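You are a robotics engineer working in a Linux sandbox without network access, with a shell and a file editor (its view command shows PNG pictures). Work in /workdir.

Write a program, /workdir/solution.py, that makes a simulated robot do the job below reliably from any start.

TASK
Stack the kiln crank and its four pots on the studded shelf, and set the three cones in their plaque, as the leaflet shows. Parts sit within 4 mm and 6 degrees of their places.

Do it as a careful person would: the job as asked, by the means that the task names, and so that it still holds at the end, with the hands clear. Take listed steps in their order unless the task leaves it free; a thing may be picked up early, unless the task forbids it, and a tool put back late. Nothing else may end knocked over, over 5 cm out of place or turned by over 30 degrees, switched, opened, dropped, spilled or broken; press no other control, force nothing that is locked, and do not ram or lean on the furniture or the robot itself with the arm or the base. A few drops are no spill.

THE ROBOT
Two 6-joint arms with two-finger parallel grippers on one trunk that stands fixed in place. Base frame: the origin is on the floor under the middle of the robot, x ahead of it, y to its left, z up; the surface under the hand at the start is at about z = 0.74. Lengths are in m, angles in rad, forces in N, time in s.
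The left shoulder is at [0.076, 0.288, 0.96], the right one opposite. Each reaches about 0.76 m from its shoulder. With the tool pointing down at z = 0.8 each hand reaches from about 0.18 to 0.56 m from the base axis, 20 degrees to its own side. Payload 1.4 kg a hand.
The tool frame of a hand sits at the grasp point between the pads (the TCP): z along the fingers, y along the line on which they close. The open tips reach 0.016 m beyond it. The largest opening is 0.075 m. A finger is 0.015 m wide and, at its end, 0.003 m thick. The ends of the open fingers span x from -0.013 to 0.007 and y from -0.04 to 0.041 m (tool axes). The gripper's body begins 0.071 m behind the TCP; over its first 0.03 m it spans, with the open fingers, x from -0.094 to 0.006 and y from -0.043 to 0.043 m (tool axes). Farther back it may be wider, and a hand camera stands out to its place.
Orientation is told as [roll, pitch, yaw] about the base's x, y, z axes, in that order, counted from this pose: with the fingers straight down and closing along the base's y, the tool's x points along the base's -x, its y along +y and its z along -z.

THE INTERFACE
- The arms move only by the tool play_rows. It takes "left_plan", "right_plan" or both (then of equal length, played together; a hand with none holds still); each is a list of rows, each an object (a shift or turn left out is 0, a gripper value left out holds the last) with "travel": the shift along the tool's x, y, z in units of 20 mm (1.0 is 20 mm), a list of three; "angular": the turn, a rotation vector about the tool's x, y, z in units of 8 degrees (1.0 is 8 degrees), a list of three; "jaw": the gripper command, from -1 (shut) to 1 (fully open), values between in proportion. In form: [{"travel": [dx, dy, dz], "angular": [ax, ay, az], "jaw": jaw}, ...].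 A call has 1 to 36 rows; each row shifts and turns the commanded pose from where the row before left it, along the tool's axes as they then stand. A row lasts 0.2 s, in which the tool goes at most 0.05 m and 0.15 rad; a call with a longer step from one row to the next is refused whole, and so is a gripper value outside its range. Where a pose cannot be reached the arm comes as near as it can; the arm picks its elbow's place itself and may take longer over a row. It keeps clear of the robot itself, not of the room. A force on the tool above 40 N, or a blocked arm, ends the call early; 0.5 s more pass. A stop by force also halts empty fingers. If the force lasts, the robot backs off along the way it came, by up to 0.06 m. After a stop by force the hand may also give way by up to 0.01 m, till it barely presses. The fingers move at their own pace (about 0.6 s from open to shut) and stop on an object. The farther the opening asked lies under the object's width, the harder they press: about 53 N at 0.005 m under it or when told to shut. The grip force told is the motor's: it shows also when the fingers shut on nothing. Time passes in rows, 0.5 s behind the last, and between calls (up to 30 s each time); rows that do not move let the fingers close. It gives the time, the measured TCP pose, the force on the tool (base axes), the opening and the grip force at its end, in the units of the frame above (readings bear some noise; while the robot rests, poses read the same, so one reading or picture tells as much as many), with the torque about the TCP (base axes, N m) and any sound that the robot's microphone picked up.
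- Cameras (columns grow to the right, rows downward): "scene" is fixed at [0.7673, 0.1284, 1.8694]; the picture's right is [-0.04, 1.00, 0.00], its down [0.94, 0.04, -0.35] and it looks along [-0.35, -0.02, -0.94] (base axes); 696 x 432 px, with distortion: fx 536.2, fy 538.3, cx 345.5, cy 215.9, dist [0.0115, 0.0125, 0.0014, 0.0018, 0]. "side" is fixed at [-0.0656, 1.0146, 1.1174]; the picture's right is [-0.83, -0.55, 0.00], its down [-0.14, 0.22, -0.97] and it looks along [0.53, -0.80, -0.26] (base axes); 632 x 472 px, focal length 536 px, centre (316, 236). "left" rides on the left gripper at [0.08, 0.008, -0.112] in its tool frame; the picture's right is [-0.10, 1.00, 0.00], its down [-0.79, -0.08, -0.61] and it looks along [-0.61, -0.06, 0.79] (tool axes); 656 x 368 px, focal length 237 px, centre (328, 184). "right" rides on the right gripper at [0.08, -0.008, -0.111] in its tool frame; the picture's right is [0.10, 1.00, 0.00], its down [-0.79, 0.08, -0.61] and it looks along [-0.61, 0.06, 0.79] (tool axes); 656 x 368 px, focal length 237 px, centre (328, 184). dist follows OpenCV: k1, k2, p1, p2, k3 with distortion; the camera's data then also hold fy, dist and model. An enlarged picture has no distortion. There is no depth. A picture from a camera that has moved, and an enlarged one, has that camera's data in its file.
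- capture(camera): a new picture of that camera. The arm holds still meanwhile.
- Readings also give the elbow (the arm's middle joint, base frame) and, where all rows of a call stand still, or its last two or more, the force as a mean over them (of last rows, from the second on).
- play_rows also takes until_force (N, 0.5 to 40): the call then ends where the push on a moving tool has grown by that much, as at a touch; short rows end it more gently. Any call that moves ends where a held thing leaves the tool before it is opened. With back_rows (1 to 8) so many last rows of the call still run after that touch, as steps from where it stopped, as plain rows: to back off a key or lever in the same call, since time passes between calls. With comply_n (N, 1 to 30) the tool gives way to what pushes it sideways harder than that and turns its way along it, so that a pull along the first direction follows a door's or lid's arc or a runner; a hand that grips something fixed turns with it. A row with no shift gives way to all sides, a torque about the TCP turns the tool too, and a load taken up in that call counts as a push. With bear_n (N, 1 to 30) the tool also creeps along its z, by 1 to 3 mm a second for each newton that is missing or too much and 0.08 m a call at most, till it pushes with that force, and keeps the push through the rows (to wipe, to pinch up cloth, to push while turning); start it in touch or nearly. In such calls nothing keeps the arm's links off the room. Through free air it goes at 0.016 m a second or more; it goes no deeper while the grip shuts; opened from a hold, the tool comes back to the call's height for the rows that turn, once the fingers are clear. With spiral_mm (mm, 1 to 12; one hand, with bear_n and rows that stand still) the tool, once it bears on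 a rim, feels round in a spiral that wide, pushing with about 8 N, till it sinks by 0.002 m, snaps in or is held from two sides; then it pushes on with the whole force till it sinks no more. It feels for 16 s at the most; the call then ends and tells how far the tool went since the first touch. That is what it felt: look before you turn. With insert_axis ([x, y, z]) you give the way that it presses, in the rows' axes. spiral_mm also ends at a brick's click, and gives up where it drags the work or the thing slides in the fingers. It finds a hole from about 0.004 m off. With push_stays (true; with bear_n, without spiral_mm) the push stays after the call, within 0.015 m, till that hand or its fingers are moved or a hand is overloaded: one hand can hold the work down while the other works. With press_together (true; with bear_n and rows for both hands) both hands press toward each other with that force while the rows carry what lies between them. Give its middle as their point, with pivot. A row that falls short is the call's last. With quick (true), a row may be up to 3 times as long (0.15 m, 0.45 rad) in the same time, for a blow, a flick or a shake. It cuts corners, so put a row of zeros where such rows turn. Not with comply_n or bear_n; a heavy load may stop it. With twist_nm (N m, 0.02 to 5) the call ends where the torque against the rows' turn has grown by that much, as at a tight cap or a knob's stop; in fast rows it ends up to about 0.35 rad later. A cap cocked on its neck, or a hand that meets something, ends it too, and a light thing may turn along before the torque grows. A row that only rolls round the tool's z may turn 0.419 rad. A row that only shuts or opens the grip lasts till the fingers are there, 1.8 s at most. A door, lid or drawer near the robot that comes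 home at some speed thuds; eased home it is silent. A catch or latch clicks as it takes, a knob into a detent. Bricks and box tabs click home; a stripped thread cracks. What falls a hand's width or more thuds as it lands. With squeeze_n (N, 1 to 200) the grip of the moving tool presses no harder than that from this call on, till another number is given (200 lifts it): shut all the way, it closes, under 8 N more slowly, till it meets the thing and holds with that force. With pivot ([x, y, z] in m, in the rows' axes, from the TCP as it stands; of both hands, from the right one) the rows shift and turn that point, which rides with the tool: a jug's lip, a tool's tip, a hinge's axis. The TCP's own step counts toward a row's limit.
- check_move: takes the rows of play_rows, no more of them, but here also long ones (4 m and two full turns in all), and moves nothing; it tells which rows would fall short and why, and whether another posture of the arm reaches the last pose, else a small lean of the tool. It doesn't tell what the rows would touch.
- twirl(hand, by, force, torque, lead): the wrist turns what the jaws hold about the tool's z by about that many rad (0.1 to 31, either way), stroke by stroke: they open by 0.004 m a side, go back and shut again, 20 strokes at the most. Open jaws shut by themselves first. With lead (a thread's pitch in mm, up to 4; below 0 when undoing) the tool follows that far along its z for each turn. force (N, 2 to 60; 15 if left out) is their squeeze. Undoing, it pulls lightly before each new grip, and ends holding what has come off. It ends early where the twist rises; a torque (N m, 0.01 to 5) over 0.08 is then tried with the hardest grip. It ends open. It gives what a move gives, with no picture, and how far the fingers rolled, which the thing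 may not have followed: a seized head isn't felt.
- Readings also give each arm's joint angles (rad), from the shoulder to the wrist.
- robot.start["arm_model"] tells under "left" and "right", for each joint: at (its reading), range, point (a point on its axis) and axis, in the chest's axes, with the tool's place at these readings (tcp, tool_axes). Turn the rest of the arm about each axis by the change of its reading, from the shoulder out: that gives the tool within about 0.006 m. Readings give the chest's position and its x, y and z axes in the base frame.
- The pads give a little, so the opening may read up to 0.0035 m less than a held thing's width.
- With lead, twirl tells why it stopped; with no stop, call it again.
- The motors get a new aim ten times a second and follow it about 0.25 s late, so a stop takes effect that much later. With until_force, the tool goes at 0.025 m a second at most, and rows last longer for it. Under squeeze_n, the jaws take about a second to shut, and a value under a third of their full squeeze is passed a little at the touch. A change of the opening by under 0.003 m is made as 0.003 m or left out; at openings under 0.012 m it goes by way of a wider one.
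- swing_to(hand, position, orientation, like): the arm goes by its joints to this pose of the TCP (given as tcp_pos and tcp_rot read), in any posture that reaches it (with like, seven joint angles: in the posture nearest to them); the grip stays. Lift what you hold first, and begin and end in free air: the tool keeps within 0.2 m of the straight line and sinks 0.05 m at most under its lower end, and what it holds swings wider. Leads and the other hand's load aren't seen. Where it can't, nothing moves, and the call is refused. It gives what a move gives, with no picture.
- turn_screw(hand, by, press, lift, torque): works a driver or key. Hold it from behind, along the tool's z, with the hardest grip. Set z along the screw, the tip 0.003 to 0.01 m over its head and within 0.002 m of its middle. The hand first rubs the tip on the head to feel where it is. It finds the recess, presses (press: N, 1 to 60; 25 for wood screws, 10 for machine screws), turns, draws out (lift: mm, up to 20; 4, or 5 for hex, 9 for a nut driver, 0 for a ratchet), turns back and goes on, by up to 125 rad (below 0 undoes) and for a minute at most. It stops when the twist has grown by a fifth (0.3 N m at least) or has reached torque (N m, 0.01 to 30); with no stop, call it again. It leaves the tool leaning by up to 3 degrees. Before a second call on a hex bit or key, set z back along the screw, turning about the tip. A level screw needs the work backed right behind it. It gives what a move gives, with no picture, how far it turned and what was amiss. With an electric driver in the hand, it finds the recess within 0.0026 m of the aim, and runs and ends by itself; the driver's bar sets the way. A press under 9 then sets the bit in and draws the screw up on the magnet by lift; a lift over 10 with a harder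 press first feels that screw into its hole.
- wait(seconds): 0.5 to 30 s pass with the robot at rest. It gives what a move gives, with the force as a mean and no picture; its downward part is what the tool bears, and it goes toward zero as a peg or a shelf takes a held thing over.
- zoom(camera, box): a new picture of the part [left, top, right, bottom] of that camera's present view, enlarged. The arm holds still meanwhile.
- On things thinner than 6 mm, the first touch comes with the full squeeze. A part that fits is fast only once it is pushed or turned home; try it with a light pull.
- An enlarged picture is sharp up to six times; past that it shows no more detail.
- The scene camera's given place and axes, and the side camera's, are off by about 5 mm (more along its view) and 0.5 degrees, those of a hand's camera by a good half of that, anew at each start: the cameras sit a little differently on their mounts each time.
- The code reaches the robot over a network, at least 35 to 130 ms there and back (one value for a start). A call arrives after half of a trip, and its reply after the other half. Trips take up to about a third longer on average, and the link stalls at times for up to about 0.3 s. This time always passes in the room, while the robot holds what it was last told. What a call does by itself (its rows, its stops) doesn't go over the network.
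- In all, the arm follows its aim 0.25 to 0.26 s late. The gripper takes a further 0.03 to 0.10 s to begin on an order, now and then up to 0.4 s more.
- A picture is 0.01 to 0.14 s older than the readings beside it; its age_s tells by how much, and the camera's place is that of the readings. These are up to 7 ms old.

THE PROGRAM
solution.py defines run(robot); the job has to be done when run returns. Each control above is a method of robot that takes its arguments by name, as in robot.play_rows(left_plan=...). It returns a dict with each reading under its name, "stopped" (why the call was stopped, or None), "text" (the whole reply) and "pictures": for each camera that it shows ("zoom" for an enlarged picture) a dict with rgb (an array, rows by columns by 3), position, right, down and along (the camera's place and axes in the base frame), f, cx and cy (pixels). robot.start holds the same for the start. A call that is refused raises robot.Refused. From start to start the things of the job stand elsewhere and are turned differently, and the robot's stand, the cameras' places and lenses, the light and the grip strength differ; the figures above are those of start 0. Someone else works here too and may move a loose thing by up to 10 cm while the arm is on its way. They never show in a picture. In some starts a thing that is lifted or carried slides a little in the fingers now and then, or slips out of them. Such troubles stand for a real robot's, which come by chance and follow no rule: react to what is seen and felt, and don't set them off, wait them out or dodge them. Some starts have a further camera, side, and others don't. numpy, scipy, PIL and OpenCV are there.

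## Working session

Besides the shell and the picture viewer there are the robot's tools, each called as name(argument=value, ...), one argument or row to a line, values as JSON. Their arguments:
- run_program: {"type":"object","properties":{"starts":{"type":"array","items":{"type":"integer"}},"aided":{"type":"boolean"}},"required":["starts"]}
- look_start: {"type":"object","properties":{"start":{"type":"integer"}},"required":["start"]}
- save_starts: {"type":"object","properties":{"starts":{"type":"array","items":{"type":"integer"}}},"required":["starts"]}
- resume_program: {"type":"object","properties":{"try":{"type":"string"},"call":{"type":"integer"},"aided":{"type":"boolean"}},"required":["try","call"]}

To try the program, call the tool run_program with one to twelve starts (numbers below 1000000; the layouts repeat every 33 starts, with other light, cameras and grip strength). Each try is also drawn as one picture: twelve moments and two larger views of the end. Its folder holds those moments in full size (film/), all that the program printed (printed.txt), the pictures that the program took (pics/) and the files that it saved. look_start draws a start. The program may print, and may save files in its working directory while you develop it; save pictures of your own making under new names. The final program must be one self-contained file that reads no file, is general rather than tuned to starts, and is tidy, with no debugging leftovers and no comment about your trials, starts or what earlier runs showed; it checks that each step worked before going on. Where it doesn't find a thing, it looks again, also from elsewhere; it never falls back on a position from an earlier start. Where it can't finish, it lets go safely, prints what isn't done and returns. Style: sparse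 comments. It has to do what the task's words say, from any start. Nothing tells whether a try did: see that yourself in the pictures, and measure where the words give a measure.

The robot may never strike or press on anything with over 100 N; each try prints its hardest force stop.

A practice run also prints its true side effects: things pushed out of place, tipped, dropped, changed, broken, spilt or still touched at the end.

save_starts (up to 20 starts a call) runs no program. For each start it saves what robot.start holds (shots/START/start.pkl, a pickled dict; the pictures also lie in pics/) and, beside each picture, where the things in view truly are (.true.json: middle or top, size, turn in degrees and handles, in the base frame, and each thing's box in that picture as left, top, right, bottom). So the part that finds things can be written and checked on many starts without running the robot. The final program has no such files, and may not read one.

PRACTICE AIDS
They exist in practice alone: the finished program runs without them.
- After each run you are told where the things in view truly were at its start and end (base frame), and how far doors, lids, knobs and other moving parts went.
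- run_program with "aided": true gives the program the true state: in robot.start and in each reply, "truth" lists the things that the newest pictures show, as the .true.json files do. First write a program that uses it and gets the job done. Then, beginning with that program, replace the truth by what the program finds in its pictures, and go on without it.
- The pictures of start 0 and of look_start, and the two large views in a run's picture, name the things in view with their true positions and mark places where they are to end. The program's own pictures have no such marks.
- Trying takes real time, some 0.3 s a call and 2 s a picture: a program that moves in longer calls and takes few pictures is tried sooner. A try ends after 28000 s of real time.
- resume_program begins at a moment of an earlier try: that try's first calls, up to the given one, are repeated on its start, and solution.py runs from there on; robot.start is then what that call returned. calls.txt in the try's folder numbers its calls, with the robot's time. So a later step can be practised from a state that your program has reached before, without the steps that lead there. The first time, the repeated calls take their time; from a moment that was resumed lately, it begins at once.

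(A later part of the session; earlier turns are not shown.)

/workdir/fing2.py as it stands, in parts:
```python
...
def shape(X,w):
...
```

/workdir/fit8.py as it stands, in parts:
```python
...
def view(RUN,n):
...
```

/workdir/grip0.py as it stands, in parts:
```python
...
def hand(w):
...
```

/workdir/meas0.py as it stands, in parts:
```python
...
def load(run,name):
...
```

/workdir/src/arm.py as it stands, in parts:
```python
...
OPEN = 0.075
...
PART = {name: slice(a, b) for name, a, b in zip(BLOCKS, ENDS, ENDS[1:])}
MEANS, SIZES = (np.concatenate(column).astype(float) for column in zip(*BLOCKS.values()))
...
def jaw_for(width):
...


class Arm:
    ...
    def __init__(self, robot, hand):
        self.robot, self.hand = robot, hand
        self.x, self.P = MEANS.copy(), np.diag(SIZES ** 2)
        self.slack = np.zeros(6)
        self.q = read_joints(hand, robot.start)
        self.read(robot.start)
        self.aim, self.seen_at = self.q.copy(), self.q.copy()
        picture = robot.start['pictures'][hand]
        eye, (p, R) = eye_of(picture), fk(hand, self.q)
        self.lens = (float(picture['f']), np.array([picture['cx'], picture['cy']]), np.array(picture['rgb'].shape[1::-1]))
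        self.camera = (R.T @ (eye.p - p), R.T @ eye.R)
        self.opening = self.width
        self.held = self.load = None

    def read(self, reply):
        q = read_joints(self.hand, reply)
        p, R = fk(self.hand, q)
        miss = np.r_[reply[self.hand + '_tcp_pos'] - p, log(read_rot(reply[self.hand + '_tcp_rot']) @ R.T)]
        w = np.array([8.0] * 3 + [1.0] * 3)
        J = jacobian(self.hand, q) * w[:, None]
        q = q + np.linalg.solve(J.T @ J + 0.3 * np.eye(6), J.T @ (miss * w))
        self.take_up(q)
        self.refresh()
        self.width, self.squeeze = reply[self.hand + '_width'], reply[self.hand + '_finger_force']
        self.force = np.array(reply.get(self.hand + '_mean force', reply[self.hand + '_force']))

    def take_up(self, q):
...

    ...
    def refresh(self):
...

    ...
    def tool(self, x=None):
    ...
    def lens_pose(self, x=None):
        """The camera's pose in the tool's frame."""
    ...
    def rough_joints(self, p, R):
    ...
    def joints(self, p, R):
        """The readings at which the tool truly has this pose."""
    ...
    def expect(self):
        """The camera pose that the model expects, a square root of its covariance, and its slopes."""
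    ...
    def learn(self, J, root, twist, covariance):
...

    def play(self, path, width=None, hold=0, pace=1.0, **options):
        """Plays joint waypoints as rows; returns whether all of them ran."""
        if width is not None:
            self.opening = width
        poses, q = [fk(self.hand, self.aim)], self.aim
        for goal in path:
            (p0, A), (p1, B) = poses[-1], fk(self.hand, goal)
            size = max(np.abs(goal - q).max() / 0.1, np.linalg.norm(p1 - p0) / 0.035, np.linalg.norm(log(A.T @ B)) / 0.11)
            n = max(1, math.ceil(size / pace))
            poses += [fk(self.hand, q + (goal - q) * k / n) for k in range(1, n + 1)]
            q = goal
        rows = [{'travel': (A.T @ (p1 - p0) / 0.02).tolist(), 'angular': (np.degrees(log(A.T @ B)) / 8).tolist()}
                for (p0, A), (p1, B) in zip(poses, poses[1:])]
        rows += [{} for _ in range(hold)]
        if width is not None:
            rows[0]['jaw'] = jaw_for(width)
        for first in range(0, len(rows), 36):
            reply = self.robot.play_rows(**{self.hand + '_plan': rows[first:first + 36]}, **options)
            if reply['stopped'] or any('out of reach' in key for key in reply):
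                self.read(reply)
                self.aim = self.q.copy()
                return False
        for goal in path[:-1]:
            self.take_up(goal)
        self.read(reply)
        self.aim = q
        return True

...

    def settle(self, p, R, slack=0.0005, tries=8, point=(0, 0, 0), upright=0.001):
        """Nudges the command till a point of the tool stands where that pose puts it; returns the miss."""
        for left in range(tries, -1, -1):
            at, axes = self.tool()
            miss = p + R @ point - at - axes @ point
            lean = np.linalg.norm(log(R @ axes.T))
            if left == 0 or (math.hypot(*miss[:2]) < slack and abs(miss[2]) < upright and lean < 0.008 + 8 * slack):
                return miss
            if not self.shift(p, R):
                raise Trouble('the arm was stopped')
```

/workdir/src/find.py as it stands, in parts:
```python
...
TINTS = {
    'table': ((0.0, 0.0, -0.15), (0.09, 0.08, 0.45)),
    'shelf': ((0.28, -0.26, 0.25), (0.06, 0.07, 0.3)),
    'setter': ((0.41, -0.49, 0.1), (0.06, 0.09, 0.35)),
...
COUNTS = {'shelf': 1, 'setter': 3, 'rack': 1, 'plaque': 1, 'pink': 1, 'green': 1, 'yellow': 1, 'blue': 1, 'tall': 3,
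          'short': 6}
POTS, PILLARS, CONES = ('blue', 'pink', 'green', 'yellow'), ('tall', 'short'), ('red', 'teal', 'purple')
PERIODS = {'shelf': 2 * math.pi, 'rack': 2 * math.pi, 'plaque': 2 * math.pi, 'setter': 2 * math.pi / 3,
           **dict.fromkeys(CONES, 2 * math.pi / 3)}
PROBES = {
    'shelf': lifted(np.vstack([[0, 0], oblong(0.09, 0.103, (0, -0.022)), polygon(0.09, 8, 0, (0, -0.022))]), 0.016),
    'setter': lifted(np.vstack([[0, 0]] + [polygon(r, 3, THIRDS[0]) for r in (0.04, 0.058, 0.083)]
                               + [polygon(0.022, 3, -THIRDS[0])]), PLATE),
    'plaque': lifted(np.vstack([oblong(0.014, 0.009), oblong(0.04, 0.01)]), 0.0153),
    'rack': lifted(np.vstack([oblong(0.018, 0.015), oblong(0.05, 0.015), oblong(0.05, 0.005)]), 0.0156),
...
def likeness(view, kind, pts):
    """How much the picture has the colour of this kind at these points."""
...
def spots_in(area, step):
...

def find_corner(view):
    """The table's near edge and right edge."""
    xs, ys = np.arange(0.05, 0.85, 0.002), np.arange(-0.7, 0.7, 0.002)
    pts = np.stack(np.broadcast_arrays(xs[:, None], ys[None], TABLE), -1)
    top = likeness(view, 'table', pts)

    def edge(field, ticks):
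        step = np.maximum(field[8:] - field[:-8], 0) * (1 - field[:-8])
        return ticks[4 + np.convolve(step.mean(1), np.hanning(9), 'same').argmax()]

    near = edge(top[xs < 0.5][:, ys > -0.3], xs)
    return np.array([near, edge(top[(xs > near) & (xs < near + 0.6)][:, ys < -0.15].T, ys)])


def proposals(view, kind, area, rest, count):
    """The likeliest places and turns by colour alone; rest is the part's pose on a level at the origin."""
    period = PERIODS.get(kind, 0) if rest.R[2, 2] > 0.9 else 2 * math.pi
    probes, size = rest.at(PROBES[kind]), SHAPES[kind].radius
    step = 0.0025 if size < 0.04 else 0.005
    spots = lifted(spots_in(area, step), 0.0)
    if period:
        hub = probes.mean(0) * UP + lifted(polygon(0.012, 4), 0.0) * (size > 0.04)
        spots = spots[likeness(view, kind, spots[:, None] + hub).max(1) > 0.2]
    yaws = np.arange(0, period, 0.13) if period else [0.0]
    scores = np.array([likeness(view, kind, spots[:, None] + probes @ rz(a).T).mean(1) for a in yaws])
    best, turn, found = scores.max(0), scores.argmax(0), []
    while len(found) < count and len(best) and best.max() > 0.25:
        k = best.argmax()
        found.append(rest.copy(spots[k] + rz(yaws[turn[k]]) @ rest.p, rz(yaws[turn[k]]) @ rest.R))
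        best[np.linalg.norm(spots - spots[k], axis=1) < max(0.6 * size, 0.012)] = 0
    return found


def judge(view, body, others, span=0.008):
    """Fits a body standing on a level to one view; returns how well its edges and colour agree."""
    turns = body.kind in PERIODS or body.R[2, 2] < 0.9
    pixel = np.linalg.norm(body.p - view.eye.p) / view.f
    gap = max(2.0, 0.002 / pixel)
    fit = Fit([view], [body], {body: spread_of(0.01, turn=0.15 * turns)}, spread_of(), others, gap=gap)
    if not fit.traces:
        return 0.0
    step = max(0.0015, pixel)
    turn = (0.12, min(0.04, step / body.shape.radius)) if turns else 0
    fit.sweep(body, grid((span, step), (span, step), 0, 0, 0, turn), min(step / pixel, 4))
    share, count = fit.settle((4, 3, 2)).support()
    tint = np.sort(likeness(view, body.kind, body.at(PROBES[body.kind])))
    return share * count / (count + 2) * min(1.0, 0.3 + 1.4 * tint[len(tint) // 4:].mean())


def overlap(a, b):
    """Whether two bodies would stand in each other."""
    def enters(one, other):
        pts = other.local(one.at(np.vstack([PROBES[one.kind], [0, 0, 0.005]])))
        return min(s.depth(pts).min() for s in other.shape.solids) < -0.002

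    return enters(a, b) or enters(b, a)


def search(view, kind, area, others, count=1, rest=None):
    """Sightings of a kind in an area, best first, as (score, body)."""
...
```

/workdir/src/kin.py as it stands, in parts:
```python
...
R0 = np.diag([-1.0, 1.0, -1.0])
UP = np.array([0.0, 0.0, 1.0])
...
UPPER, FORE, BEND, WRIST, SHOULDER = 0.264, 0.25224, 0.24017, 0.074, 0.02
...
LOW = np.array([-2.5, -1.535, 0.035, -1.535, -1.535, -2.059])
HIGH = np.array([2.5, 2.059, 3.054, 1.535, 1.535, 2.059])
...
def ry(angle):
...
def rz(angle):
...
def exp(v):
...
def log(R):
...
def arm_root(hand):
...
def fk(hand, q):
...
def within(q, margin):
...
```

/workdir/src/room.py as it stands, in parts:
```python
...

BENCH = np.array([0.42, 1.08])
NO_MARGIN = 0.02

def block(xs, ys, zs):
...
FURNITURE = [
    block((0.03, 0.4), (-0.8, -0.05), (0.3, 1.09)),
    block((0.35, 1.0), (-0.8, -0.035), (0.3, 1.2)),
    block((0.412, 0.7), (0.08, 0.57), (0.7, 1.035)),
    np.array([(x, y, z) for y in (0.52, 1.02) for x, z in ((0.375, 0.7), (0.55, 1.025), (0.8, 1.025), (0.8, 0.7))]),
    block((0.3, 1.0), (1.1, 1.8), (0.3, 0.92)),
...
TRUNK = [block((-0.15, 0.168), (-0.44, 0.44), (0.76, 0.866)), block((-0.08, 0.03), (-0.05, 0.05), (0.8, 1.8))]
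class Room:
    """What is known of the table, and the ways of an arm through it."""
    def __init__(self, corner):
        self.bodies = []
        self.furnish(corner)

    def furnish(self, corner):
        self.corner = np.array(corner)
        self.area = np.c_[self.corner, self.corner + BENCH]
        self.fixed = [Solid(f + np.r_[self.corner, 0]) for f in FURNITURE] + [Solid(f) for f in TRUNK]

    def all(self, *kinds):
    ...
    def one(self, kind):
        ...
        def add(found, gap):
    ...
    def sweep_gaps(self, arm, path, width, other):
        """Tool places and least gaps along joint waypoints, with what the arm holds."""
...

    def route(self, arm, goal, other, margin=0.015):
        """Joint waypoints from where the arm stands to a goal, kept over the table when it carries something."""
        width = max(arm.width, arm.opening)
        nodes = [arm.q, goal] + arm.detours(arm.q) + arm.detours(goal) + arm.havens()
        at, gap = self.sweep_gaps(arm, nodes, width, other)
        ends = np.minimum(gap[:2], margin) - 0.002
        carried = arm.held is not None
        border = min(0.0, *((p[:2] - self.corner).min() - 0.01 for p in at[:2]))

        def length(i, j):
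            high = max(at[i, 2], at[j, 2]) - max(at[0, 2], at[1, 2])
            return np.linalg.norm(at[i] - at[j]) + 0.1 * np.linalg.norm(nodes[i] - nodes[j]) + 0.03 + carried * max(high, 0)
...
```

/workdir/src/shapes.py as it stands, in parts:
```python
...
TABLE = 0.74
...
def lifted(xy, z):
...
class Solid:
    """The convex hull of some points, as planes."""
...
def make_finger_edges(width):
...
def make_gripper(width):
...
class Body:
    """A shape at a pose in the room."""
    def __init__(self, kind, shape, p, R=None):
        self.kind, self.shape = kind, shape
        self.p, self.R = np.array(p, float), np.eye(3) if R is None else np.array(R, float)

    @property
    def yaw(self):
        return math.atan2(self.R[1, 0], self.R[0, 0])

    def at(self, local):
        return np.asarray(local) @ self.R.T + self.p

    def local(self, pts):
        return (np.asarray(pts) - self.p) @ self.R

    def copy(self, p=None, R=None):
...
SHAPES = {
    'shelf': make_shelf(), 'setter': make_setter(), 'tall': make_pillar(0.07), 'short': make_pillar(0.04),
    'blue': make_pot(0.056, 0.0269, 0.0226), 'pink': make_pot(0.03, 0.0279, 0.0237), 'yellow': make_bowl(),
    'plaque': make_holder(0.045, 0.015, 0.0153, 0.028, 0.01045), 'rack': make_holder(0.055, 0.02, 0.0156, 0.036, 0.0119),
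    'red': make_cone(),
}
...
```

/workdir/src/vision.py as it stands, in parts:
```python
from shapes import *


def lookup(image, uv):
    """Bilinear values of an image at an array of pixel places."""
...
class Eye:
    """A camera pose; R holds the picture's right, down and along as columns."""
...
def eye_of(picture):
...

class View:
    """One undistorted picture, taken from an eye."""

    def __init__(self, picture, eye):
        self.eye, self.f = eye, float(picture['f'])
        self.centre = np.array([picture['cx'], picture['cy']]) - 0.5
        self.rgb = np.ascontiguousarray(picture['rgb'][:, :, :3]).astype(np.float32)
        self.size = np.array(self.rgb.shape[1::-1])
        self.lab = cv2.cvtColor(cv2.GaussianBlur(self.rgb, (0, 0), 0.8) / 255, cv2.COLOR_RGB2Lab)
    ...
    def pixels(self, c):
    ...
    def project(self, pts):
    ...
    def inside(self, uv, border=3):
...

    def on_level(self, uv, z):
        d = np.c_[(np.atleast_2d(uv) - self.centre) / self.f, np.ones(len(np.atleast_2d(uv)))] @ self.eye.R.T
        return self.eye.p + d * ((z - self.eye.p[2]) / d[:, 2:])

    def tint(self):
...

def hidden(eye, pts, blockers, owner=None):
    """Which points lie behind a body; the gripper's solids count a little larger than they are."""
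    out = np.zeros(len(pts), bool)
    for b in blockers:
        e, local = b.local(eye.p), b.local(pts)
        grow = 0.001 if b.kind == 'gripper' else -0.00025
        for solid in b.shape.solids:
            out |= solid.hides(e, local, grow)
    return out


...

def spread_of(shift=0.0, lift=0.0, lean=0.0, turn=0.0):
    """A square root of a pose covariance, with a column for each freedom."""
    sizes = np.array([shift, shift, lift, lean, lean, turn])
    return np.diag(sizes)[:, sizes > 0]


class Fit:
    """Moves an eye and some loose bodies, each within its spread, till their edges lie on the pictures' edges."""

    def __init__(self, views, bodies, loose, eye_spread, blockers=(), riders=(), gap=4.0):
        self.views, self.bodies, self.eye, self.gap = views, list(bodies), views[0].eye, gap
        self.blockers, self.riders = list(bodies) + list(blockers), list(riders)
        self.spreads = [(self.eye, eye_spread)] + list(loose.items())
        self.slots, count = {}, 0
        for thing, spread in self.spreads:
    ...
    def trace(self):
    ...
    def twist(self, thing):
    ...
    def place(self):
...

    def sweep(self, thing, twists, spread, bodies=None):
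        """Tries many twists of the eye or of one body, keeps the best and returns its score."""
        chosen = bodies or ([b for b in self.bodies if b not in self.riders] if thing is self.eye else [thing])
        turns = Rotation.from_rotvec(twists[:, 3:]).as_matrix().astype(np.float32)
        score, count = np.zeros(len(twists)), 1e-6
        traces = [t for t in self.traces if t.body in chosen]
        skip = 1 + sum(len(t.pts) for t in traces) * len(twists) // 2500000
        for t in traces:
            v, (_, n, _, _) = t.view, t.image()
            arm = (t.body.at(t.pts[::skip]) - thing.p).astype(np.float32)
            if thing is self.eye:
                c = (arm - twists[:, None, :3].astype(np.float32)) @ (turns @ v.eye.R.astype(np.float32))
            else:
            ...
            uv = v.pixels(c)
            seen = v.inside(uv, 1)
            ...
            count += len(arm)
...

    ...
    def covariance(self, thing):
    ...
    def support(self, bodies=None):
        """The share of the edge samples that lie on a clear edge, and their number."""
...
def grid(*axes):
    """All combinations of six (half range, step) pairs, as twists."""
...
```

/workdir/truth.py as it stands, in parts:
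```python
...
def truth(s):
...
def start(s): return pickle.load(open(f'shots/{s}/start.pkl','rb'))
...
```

View /workdir/tmp/m.png

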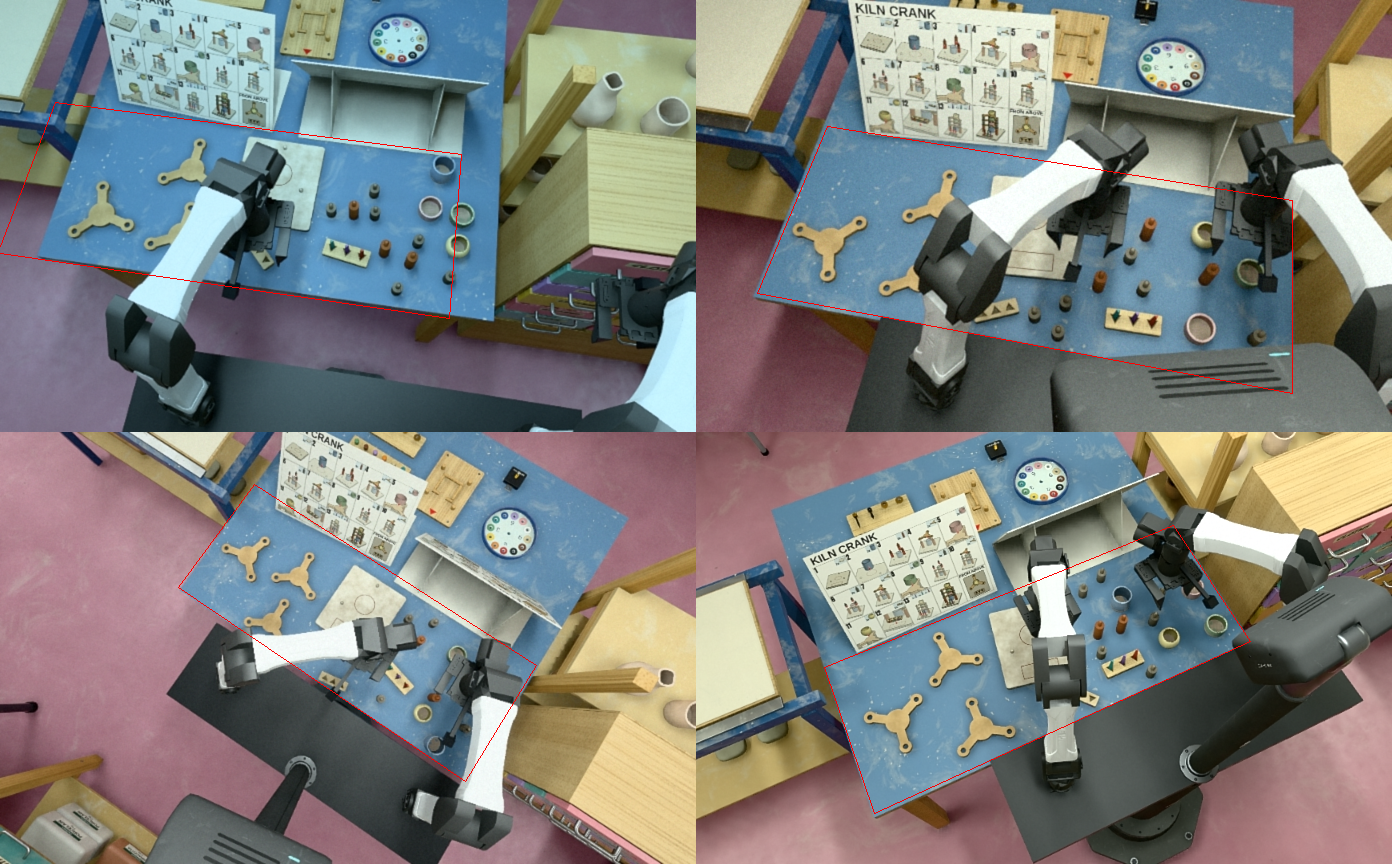

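```bash
cd /workdir; python - <<'E'
p='src/find.py'; s=open(p).read()
old=s[s.index('def find_corner'):s.index('def proposals')]
new='''def find_corner(view):
    """The table's near right corner, from where its blue begins and ends."""
    step = 0.002
    xs, ys = np.arange(0.05, 0.8, step), np.arange(-0.7, 1.0, step)
    uv = view.project(np.stack(np.broadcast_arrays(xs[:, None], ys[None], TABLE), -1))
    tint = lookup(view.tint(), uv)
    top = np.where(view.inside(uv, 0), np.clip((tint[..., 1] - tint[..., 0] + 0.3) / 0.15, 0, 1), np.nan)

    def rises(field):
        change = np.nan_to_num(field[8:] - field[:-8]).mean(1)
        return np.convolve(change, np.hanning(9), 'same')

    near = xs[4 + rises(top[xs < 0.5][:, (ys > -0.3) & (ys < 0.7)]).argmax()]
    across, width = rises(top[(xs > near) & (xs < near + BENCH[0])].T), round(BENCH[1] / step)
    return np.array([near, ys[4 + (across[:-width] - across[width:]).argmax()]])


'''
s=s.replace(old,new).replace("POTS, PILLARS, CONES =","BENCH = np.array([0.42, 1.08])\nPOTS, PILLARS, CONES =")
s=s.replace("    'table': ((0.0, 0.0, -0.15), (0.09, 0.08, 0.45)),\n","")
open(p,'w').write(s)
p='src/room.py'; s=open(p).read()
s=s.replace("BENCH = np.array([0.42, 1.08])\n","")
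open(p,'w').write(s)
E
cat > dbg1.py <<'E'
from truth import *
from find import *
from arm import *
for s in range(33):
    S=start(s); p=S['pictures']['scene']; v=View(p,eye_of(p)); c=find_corner(v); sh=[b for b in truth(s) if b.kind=='shelf'][0]
    g=np.array([0.182,-0.488]); d=(c-g)-np.round((c-g)/0.05)*0.05
    print(s,c.round(3),(d*1000).round(0),(sh.p[:2]-c).round(2),np.round(S['left_tcp_pos'],2),np.round(S['right_tcp_pos'],2))
E
python dbg1.py
```

```text
0 [ 0.286 -0.362] [  4. -24.] [0.27 0.5 ] [0.32 0.08 0.96] [ 0.35 -0.17  0.96]
1 [ 0.216 -0.442] [-16.  -4.] [0.29 0.53] [0.27 0.04 0.96] [ 0.28 -0.18  1.02]
2 [ 0.33  -0.494] [-2. -6.] [0.28 0.55] [0.27 0.06 0.96] [ 0.32 -0.23  0.96]
3 [ 0.276 -0.432] [-6.  6.] [0.27 0.54] [0.27 0.06 0.96] [ 0.33 -0.21  0.96]
4 [ 0.274 -0.336] [-8.  2.] [0.27 0.54] [0.28 0.19 1.02] [ 0.32 -0.08  0.96]
5 [ 0.194 -0.332] [12.  6.] [0.26 0.54] [0.32 0.1  0.96] [ 0.36 -0.17  0.96]
6 [ 0.332 -0.442] [ 0. -4.] [0.24 0.55] [0.32 0.08 0.96] [ 0.29 -0.17  1.02]
7 [ 0.184 -0.446] [ 2. -8.] [0.28 0.56] [0.27 0.03 0.98] [ 0.33 -0.22  0.98]
8 [ 0.226 -0.41 ] [ -6. -22.] [0.27 0.56] [0.32 0.1  0.96] [ 0.34 -0.19  0.96]
9 [ 0.322 -0.28 ] [-10.   8.] [0.26 0.54] [0.35 0.18 0.96] [ 0.32 -0.09  0.96]
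10 [ 0.278 -0.438] [-4.  0.] [0.29 0.54] [0.27 0.04 0.99] [ 0.33 -0.22  0.96]
11 [ 0.268 -0.356] [-14. -18.] [0.3  0.56] [0.29 0.17 1.  ] [ 0.32 -0.1   0.96]
12 [ 0.282 -0.38 ] [0. 8.] [0.25 0.53] [0.26 0.08 1.  ] [ 0.35 -0.18  0.96]
13 [ 0.394 -0.48 ] [12.  8.] [0.25 0.52] [0.29 0.4  0.96] [ 0.36 -0.25  0.96]
14 [ 0.278 -0.338] [-4.  0.] [0.27 0.54] [0.35 0.18 0.96] [ 0.3  -0.15  1.02]
15 [ 0.286 -0.42 ] [ 4. 18.] [0.26 0.53] [0.26 0.07 1.  ] [ 0.32 -0.22  0.96]
16 [ 0.282 -0.384] [0. 4.] [0.28 0.54] [0.26 0.07 1.01] [ 0.35 -0.18  0.96]
17 [ 0.228 -0.502] [ -4. -14.] [0.27 0.55] [0.33 0.08 0.96] [ 0.35 -0.26  0.96]
18 [ 0.32  -0.292] [-12.  -4.] [0.3  0.55] [0.33 0.21 1.  ] [ 0.28 -0.44  1.  ]
19 [ 0.328 -0.4  ] [ -4. -12.] [0.25 0.53] [0.28 0.43 0.99] [ 0.33 -0.22  0.96]
20 [ 0.23  -0.336] [-2.  2.] [0.28 0.51] [0.35 0.17 0.96] [ 0.31 -0.12  0.96]
21 [ 0.34  -0.388] [8. 0.] [0.26 0.53] [0.26 0.08 1.01] [ 0.35 -0.18  0.96]
22 [ 0.174 -0.424] [-8. 14.] [0.29 0.51] [0.25 0.11 1.02] [ 0.3  -0.15  1.  ]
23 [ 0.274 -0.396] [-8. -8.] [0.28 0.56] [0.31 0.12 0.96] [ 0.31 -0.13  0.96]
24 [ 0.22  -0.386] [-12.   2.] [0.26 0.52] [0.26 0.07 0.99] [ 0.3  -0.14  0.99]
25 [ 0.238 -0.392] [ 6. -4.] [0.24 0.55] [0.27 0.06 0.98] [ 0.31 -0.24  0.96]
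26 [ 0.186 -0.352] [  4. -14.] [0.27 0.55] [0.35 0.18 0.96] [ 0.31 -0.12  0.96]
27 [ 0.228 -0.496] [-4. -8.] [0.27 0.56] [0.27 0.02 0.96] [ 0.32 -0.31  0.98]
28 [ 0.338 -0.386] [6. 2.] [0.27 0.54] [0.31 0.11 0.96] [ 0.25 -0.48  0.96]
29 [ 0.22  -0.346] [-12.  -8.] [0.28 0.56] [0.3  0.14 1.01] [ 0.21 -0.49  1.03]
30 [ 0.296 -0.39 ] [14. -2.] [0.27 0.55] [0.32 0.09 0.96] [ 0.38 -0.26  0.96]
31 [ 0.222 -0.4  ] [-10. -12.] [0.28 0.56] [0.27 0.44 0.99] [ 0.34 -0.2   0.96]
32 [ 0.324 -0.436] [-8.  2.] [0.28 0.54] [0.32 0.1  0.96] [ 0.34 -0.2   0.96]
```

```bash
cd /workdir; python - <<'E'
p='src/shapes.py'; s=open(p).read()
s=s.replace('''        self.p, self.R = np.array(p, float), np.eye(3) if R is None else np.array(R, float)

    @property
    def yaw(self):
        return math.atan2(self.R[1, 0], self.R[0, 0])
''','''        self.p, self.R = np.array(p, float), np.eye(3) if R is None else np.array(R, float)
        self.doubt = np.zeros(6)

    @property
    def yaw(self):
        return math.atan2(self.R[1, 0], self.R[0, 0])

    @property
    def lean(self):
        return math.acos(min(self.R[2, 2], 1.0))
''')
open(p,'w').write(s)

p='src/vision.py'; s=open(p).read()
s=s.replace('''    def on_level(self, uv, z):
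        d = np.c_[(np.atleast_2d(uv) - self.centre) / self.f, np.ones(len(np.atleast_2d(uv)))] @ self.eye.R.T
        return self.eye.p + d * ((z - self.eye.p[2]) / d[:, 2:])
''','''    def around(self, pts, border):
        """The part of the picture that shows these points, or None."""
        uv = self.project(pts)
        x0, y0 = np.clip(uv.min(0) - border, 0, self.size).astype(int)
        x1, y1 = np.clip(uv.max(0) + border, 0, self.size).astype(int)
        if min(x1 - x0, y1 - y0) < 12:
            return None
        part = copy.copy(self)
        part.lab, tint = (np.ascontiguousarray(a[y0:y1, x0:x1]) for a in (self.lab, self.tint()))
        part.centre, part.size, part.maps = self.centre - [x0, y0], np.array([x1 - x0, y1 - y0]), {'tint': tint}
        return part
''')
s=s.replace("from shapes import *\n","from shapes import *\nimport copy\n")
old=s[s.index('def spread_of'):s.index('class Fit:')]
new='''def doubt_of(shift=0.0, lift=0.0, lean=0.0, turn=0.0):
    return np.array([shift, shift, lift, lean, lean, turn])


def spread_of(doubt):
    """A square root of a pose covariance, with a column for each freedom."""
    return np.diag(doubt)[:, doubt > 0]


'''
s=s.replace(old,new)
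s=s.replace('''    def sweep(self, thing, twists, spread, bodies=None):''','''    def undo(self):
        self.x[:] = 0
        self.place()

    def sweep(self, thing, twists, spread):''')
s=s.replace("chosen = bodies or ([b for b in self.bodies if b not in self.riders] if thing is self.eye else [thing])","chosen = [b for b in self.bodies if b not in self.riders] if thing is self.eye else [thing]")
open(p,'w').write(s)

p='src/find.py'; s=open(p).read()
old=s[s.index('def judge'):s.index('def overlap')]
new='''def standing_doubt(body, shift, turn):
    """The doubt of a body that rests on a level; an upright round one has no turn."""
    return doubt_of(shift, turn=turn * (body.kind in PERIODS or body.lean > 0.4))


def judge(view, body, others, span=0.008, swing=0.12):
    """Fits a body that rests on a level to one view; returns how well its edges and colour agree."""
    pixel = np.linalg.norm(body.p - view.eye.p) / view.f
    view = view.around(body.at(body.shape.corners), 12 + 1.5 * span / pixel)
    if view is None:
        return 0.0
    doubt = standing_doubt(body, 0.01, 0.05 + swing)
    fit = Fit([view], [body], {body: spread_of(doubt)}, spread_of(doubt_of()), others, gap=max(2.0, 0.002 / pixel))
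    if not fit.traces:
        return 0.0
    step = max(0.0015, pixel)
    turn = (swing, min(0.12, step / body.shape.radius)) if doubt[5] else 0
    fit.sweep(body, grid((span, step), (span, step), 0, 0, 0, turn), min(step / pixel, 6))
    share, count = fit.settle((5, 3, 2)).support()
    tint = np.sort(likeness(view, body.kind, body.at(PROBES[body.kind])))
    return share * count / (count + 4) * min(1.0, 0.3 + 1.4 * tint[len(tint) // 4:].mean())


'''
s=s.replace(old,new)
open(p,'w').write(s)

p='src/arm.py'; s=open(p).read()
old=s[s.index('    def play(self'):s.index('    def settle(self')]
new='''    def hold(self, body):
        """Notes where a body lies in the hand."""
        p, R = self.tool()
        self.held, self.load = body, (R.T @ (body.p - p), R.T @ body.R)

    def carry(self):
        if self.held is not None:
            p, R = self.tool()
            self.held.p, self.held.R = p + R @ self.load[0], R @ self.load[1]

    def tool_for(self, p, R):
        """The tool's pose that puts the held body there."""
        axes = R @ self.load[1].T
        return p - axes @ self.load[0], axes

    def play(self, path, width=None, pace=1.0, eased=True, **options):
        """Plays joint waypoints as rows; returns whether all of them ran."""
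        poses, q = [fk(self.hand, self.aim)], self.aim
        for goal in path:
            (p0, A), (p1, B) = poses[-1], fk(self.hand, goal)
            size = max(np.abs(goal - q).max() / 0.1, np.linalg.norm(p1 - p0) / 0.035, np.linalg.norm(log(A.T @ B)) / 0.11)
            t = np.linspace(0, 1, math.ceil(size / pace * (1 + 0.5 * eased) + 0.001) + 1 + 2 * eased)[1:]
            poses += [fk(self.hand, q + (goal - q) * s) for s in (t * t * (3 - 2 * t) if eased else t)]
            q = goal
        rows = []
        for (p0, A), (p1, B) in zip(poses, poses[1:]):
            n = math.ceil(max(np.linalg.norm(p1 - p0) / 0.048, np.linalg.norm(log(A.T @ B)) / 0.145, 0.5))
            for k in range(n):
                turn = log(A.T @ B) / n
                rows.append({'travel': ((p1 - p0) @ A @ exp(k * turn) / n / 0.02).tolist(),
                             'angular': (np.degrees(turn) / 8).tolist()})
        rows = rows or [{}]
        if width is not None:
            rows[0]['jaw'] = jaw_for(width)
        for first in range(0, len(rows), 36):
            reply = self.robot.play_rows(**{self.hand + '_plan': rows[first:first + 36]}, **options)
            self.stopped = reply['stopped'] or next((key for key in reply if 'out of reach' in key), None)
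            if self.stopped:
                break
        for goal in () if self.stopped else path[:-1]:
            self.take_up(goal)
        self.read(reply)
        self.aim = self.q.copy() if self.stopped else q
        self.carry()
        return not self.stopped

    def grip(self, width, squeeze=200):
        self.play([], width, squeeze_n=squeeze)

    def shift(self, p, R, pace=0.4, **options):
        """A straight move to a true pose that carries the present lag of the joints along."""
        p0, A = self.tool()
        n = max(1, math.ceil(max(np.linalg.norm(p - p0) / 0.012, np.linalg.norm(log(R @ A.T)) / 0.04)))
        path = [self.joints(p0 + (p - p0) * k / n, exp(log(R @ A.T) * k / n) @ A) for k in range(1, n + 1)]
        lag = np.clip(self.aim - self.q, -0.03, 0.03)
        return self.play([np.clip(q + lag, LOW, HIGH) for q in path], pace=pace, eased=False, **options)

'''
s=s.replace(old,new).replace("        self.opening = self.width\n        self.held = self.load = None\n","        self.held = self.load = self.stopped = None\n")
s=s.replace("""        self.refresh()

    def hold""","""        self.refresh()

    def hold""")
open(p,'w').write(s)

p='src/room.py'; s=open(p).read()
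s=s.replace('''        self.bodies = []
        self.furnish(corner)

    def furnish(self, corner):
        self.corner = np.array(corner)
        self.area = np.c_[self.corner, self.corner + BENCH]
        self.fixed = [Solid(f + np.r_[self.corner, 0]) for f in FURNITURE] + [Solid(f) for f in TRUNK]
''','''        self.bodies = []
        self.furnish(corner, np.zeros(3))

    def furnish(self, corner, stand):
        self.corner = np.array(corner)
        self.area = np.c_[self.corner, self.corner + BENCH]
        self.fixed = [Solid(f + np.r_[self.corner, 0]) for f in FURNITURE] + [Solid(f + stand) for f in TRUNK]
''')
s=s.replace("def route(self, arm, goal, other, margin=0.015):","def route(self, arm, goal, other, width, margin=0.015):").replace("        width = max(arm.width, arm.opening)\n","")
open(p,'w').write(s)
E
cat > src/sight.py <<'E'
from plan import *
from itertools import permutations

SURE = 0.55
FLOOR = doubt_of(0.0004, 0.0003, 0.004, 0.004)
SOCKET = 0.005
SOCKETS = {'rack': [(x, 0.002, SOCKET) for x in (-0.036, 0, 0.036)], 'plaque': [(x, 0.002, SOCKET) for x in (-0.028, 0, 0.028)]}


def zoom_box(lens, middle, times):
    """The box of an enlarged picture round a pixel."""
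    size = lens[2]
    half = size / times / 2
    middle = np.clip(middle, half, size - half)
    return [int(round(v)) for v in np.r_[middle - half, middle + half]]


def pixels_in(lens, eye, pts):
    c = (pts - eye.p) @ eye.R
    return lens[1] + lens[0] * c[..., :2] / np.maximum(c[..., 2:], 1e-3)


def grip_spread(arm, shift, turn):
    """How a held body may have moved between the pads, as twists about its origin."""
    p, R = arm.tool()
    turns = R * [0.004 + 0.2 * turn, turn, 0.004 + 0.2 * turn]
    shifts = R * [shift, 0.0004, shift]
    return np.block([[shifts, np.cross(turns.T, arm.held.p - p).T], [np.zeros((3, 3)), turns]])


class Sight:
    """Keeps the room's bodies and the arms' faults in step with the cameras."""

    def __init__(self, robot):
        self.robot, self.scene = robot, robot.start['pictures']['scene']
        self.eye = eye_of(self.scene)
        self.room = Room(find_corner(View(self.scene, self.eye)))
        self.suspects = set()

    def picture(self, camera, box=None):
        if box is None:
            return self.robot.capture(camera=camera)['pictures'][camera]
        return self.robot.zoom(camera=camera, box=box)['pictures']['zoom']

    def mosaic(self):
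        """The table in the scene camera, pieced together from enlarged pictures."""
        lens, area = lens_of(self.scene), self.room.area + [-0.03, 0.03]
        spots = spots_in(area, 0.02)
        uv = pixels_in(lens, self.eye, np.vstack([lifted(spots, TABLE), lifted(spots, TABLE + 0.09)]))
        uv = uv[((uv > 0) & (uv < lens[2])).all(1)]
        times = float(np.clip((self.eye.p[2] - TABLE) / lens[0] / 0.0009, 1.5, 6))
        low, span, tile = uv.min(0), np.ptp(uv, axis=0), lens[2] / times * 0.9
        f, centre = lens[0] * times, (lens[1] - low) * times
        rgb = np.zeros((int(span[1] * times), int(span[0] * times), 3), np.uint8)
        for cell in np.unique((uv - low) // tile, axis=0):
            part = self.picture('scene', zoom_box(lens, low + (cell + 0.5) * tile, times))
            k = f / part['f']
            M = np.c_[k * np.eye(2), centre - 0.5 - k * (np.array([part['cx'], part['cy']]) - 0.5)]
            cv2.warpAffine(np.ascontiguousarray(part['rgb'][:, :, :3]), M, rgb.shape[1::-1], rgb, cv2.INTER_LINEAR,
                           cv2.BORDER_TRANSPARENT)
        return View({'rgb': rgb, 'f': f, 'cx': centre[0], 'cy': centre[1]}, self.eye)

    def survey(self):
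        """The first map, from the scene camera."""
        view = self.mosaic()
        for kinds, least in ((('shelf', 'setter'), 0.35), (COUNTS, SURE)):
            self.room.bodies = []
            self.scan(view, kinds, least)
            loose = {b: spread_of(standing_doubt(b, 0.02, 0.05)) for b in self.room.bodies}
            Fit([view], self.room.bodies, loose, spread_of(doubt_of(0.002, 0.012, 0.008, 0.002))).settle()
        self.room.furnish(find_corner(view), np.zeros(3))

    def missing(self):
        counts = {**COUNTS, **dict.fromkeys(CONES, 1)}
        return {kind: n - len(self.room.all(kind)) for kind, n in counts.items() if n > len(self.room.all(kind))}

    def admit(self, body):
        body.doubt = standing_doubt(body, 0.002, 0.03)
        self.room.bodies.append(body)

    def scan(self, view, kinds, least=SURE, blockers=()):
        """Adds the missing bodies of these kinds that a view shows."""
        room = self.room
        for kind in kinds:
            count = self.missing().get(kind, 0)
            if count and kind not in CONES:
                for score, body in search(view, kind, room.area, room.bodies + list(blockers), count)[:count]:
                    if score > least:
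                        self.admit(body)
        if room.one('rack') and set(kinds) & set(self.missing()) & set(CONES) or 'rack' in kinds and room.one('rack'):
            self.scan_cones(view, room.one('rack'), blockers)

    def scan_cones(self, view, rack, blockers):
        """Tells the cones in the rack by colour, and which way round they stand."""
        room, kinds, options = self.room, [k for k in CONES if k in self.missing()], []
        for turn in (0, math.pi) if kinds else ():
            holder = rack.copy(R=rack.R @ rz(turn))
            free = [p for p in holder.at(SOCKETS['rack']) if all(np.linalg.norm(p - b.p) > 0.015 for b in room.all(*CONES))]
            order = max(permutations(free, min(len(kinds), len(free))),
                        key=lambda ps: sum(likeness(view, k, p + PROBES[k]).mean() for k, p in zip(kinds, ps)))
            cones = [Body(k, SHAPES[k], p, holder.R) for k, p in zip(kinds, order)]
            scores = [judge(view, b, room.bodies + cones + list(blockers), 0.003, 0.1) for b in cones]
            options.append((sum(scores), holder.R, [b for b, score in zip(cones, scores) if score > 0.4]))
        if options:
            _, R, cones = max(options, key=lambda o: o[0])
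            rack.R = R if len(cones) > 1 else rack.R
            for body in cones:
                self.admit(body)

    def find_mount(self, arm):
        """Learns how the hand camera sits from the fingers' edges."""
        eye = Eye(*arm.lens_pose())
        view = View(self.picture(arm.hand, zoom_box(arm.lens, arm.lens[1], 2)), eye)
        eye.p = eye.p + UP
        root = np.diag(SIZES[PART['mount']])
        fit = Fit([view], [Body('fingers', make_finger_edges(arm.width), UP)], {}, root, gap=2)
        fit.sweep(eye, grid((0.01, 0.001), (0.007, 0.001), (0.01, 0.001), 0, 0, 0), 4)
        if fit.settle((6, 5, 4, 3, 2, 2)).support()[0] < 0.4:
            return False
        arm.learn(np.eye(len(arm.x))[PART['mount']], root, fit.twist(eye), fit.covariance(eye))
        return True

    def look(self, arm, focus=None, target=None, slip=(0.0005, 0.01)):
        """Corrects the arm, what it holds and the bodies in view from its camera; with a focus, also enlarged."""
        eye, root, J = arm.expect()
        arm.carry()
        views = [View(self.picture(arm.hand), eye)]
        gripper = Body('gripper', make_gripper(arm.width), *arm.tool())
        bodies = [b for b in self.room.bodies if np.linalg.norm(b.p - eye.p) < 0.55]
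        loose, riders = {b: spread_of(b.doubt) for b in bodies}, [gripper]
        if arm.held is not None:
            loose[arm.held] = grip_spread(arm, *slip)
            riders.append(arm.held)
        fit = Fit(views, bodies, loose, root, [gripper], riders, gap=3)
        blur = np.linalg.norm(root[3:], axis=1).max()
        if blur > 0.015:
            fit.sweep(eye, grid(0, 0, 0, *[(0.12, 0.02)] * 3), 6)
            fit.sweep(eye, grid(*[(0.024, 0.012)] * 2, (0.012, 0.012), *[(0.04, 0.02)] * 3), 5)
        if blur > 0.006:
            fit.sweep(eye, grid(*[(0.006, 0.006)] * 3, *[(0.03, 0.01)] * 3), 3)
        fit.settle((6, 5, 4, 3, 2))
        for body in (target, arm.held):
            if body is not None and fit.support([body])[0] < 0.5:
                fit.sweep(body, grid((0.008, 0.001), (0.008, 0.001), (0.008, 0.002) if body.doubt[2] or body is arm.held else 0, 0, 0, 0), 2)
                fit.settle((4, 3, 2))
        if focus is not None:
            uv = pixels_in(arm.lens, eye, np.array(focus))
            times = float(np.clip((arm.lens[2] / (np.ptp(uv, axis=0) + 16)).min(), 1.6, 4))
            views.append(View(self.picture(arm.hand, zoom_box(arm.lens, (uv.min(0) + uv.max(0)) / 2, times)), eye))
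            fit.trace()
            fit.settle((6, 4, 3, 2))
        share, count = fit.support([b for b in bodies if b is not arm.held])
        if share < 0.35 or count < 60:
            fit.undo()
            return None
        arm.learn(J, root, fit.twist(eye), fit.covariance(eye))
        if arm.held is not None:
            arm.hold(arm.held)
        for body in bodies:
            share, count = fit.support([body])
            if share > 0.4 and count > 15:
                self.suspects.discard(body)
                body.doubt = np.maximum(np.sqrt(np.diag(fit.covariance(body))), FLOOR) * (body.doubt > 0)
            elif share < 0.25 and count > 30 and np.linalg.norm(body.p - eye.p) < 0.4:
                self.suspects.add(body)
        return fit

    def vantages(self, arm, spots, weights):
        """Postures from which the hand camera sees most of these points, best first, with what each one sees."""
        az, r, z, tilt, roll = (a.ravel() for a in np.meshgrid(
            np.arange(-1.4, 1.5, 0.2), (0.16, 0.23, 0.3, 0.38, 0.46), (0.88, 0.94, 1.01), (-0.3, 0.0, 0.3), (-0.9, 0.0, 0.9)))
        R = rz(az) @ ry(-tilt) @ rz(roll) @ R0
        p = arm_root(arm.hand) * [1, 1, 0] + np.c_[r * np.cos(az), r * np.sin(az), z]
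        q = arm.rough_joints(p, R)
        usable = within(q, 0.1) & (q[:, 2] > BEND + 0.4)
        p, R, q = p[usable], R[usable], q[usable]
        at, axes = arm.lens_pose()
        c = (spots - (p + R @ at)[:, None]) @ (R @ axes)
        uv = arm.lens[1] + arm.lens[0] * c[..., :2] / np.maximum(c[..., 2:], 1e-3)
        far = np.linalg.norm(c, axis=2)
        seen = ((uv > 25) & (uv < arm.lens[2] - 25)).all(2) * np.clip((0.55 - far) / 0.25, 0, 1)
        found, blocks = [], [b for b in self.room.bodies if b.p[2] > TABLE + 0.01]
        best = np.argsort(-seen @ weights)[:120]
        best = best[self.room.sweep_gaps(arm, q[best], OPEN, None)[1] > 0.018][:25] if len(best) else best
        for k in best:
            gripper = Body('gripper', make_gripper(arm.width), p[k], R[k])
            found.append((q[k], seen[k] * ~hidden(Eye(p[k] + R[k] @ at, R[k] @ axes), spots, blocks + [gripper])))
        return sorted(found, key=lambda f: -f[1] @ weights)
E
python - <<'E'
p='/workdir/src/vision.py'; s=open(p).read()
s=s.replace('''class View:''','''def lens_of(picture):
    """Focal length, centre and size, in pixels."""
    return float(picture['f']), np.array([picture['cx'], picture['cy']]), np.array(picture['rgb'].shape[1::-1])


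class View:''').replace("def hidden(eye, pts, blockers, owner=None):","def hidden(eye, pts, blockers):")
open(p,'w').write(s)
p='/workdir/src/arm.py'; s=open(p).read()
s=s.replace("self.lens = (float(picture['f']), np.array([picture['cx'], picture['cy']]), np.array(picture['rgb'].shape[1::-1]))","self.lens = lens_of(picture)")
open(p,'w').write(s)
E
cat runs/008_start0/out.txt
```

```text
mount [-4.7249  3.8819  1.9556 -2.8995 -3.5304  1.367 ] [0.2771 0.6193 0.304  2.512  2.837  3.6379] (np.float32(0.991863), 381)
mount [-0.7654 -2.6084 -2.338  -4.5942 -2.181   2.5709] [0.2876 0.6255 0.3254 2.4389 2.9472 3.5831] (np.float32(0.96502703), 374)
L0 [ -3.9  -0.4  -0.9  15.4 -30.9 -24.1] (np.float32(0.93772), 1708)
R0 [  1.5   5.1   3.9 -32.4  13.2 -59.4] (np.float32(0.93276787), 1421)
L1 [-1.2  0.1  0.1 -8.6  3.1  0.8] (np.float32(0.937747), 953)
L2 [-0.2  0.7  0.1  0.3 -3.3  1.1] (np.float32(0.9011341), 1007)
L3 [-0.2  1.1  0.4 -0.1  1.5  0.5] (np.float32(0.9087199), 1512)
L4 [ 0.  -0.2  0.5  1.  -0.5 -1.7] (np.float32(0.8939977), 947)
L5 [-0.1  0.2 -0.9 -1.6 -0.2 -1.4] (np.float32(0.9281233), 1155)
L6 [ 0.2 -0.6  0.4 -1.6 -0.7 -2. ] (np.float32(0.9292957), 1290)
R1 [-1.7 -1.4 -0.   1.   4.7  0.1] (np.float32(0.90799975), 1056)
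R2 [-0.3  1.5 -0.4  3.1  2.4  0.1] (np.float32(0.90730315), 768)
R3 [ 0.8  0.3 -1.2 -0.8  1.3 -1.8] (np.float32(0.8615163), 1278)
R4 [-0.4  1.  -0.2 -1.7  0.4  1.7] (np.float32(0.9042819), 1728)
R5 [ 0.7 -0.5  0.2 -2.1 -1.5 -1.9] (np.float32(0.9038235), 1042)
```

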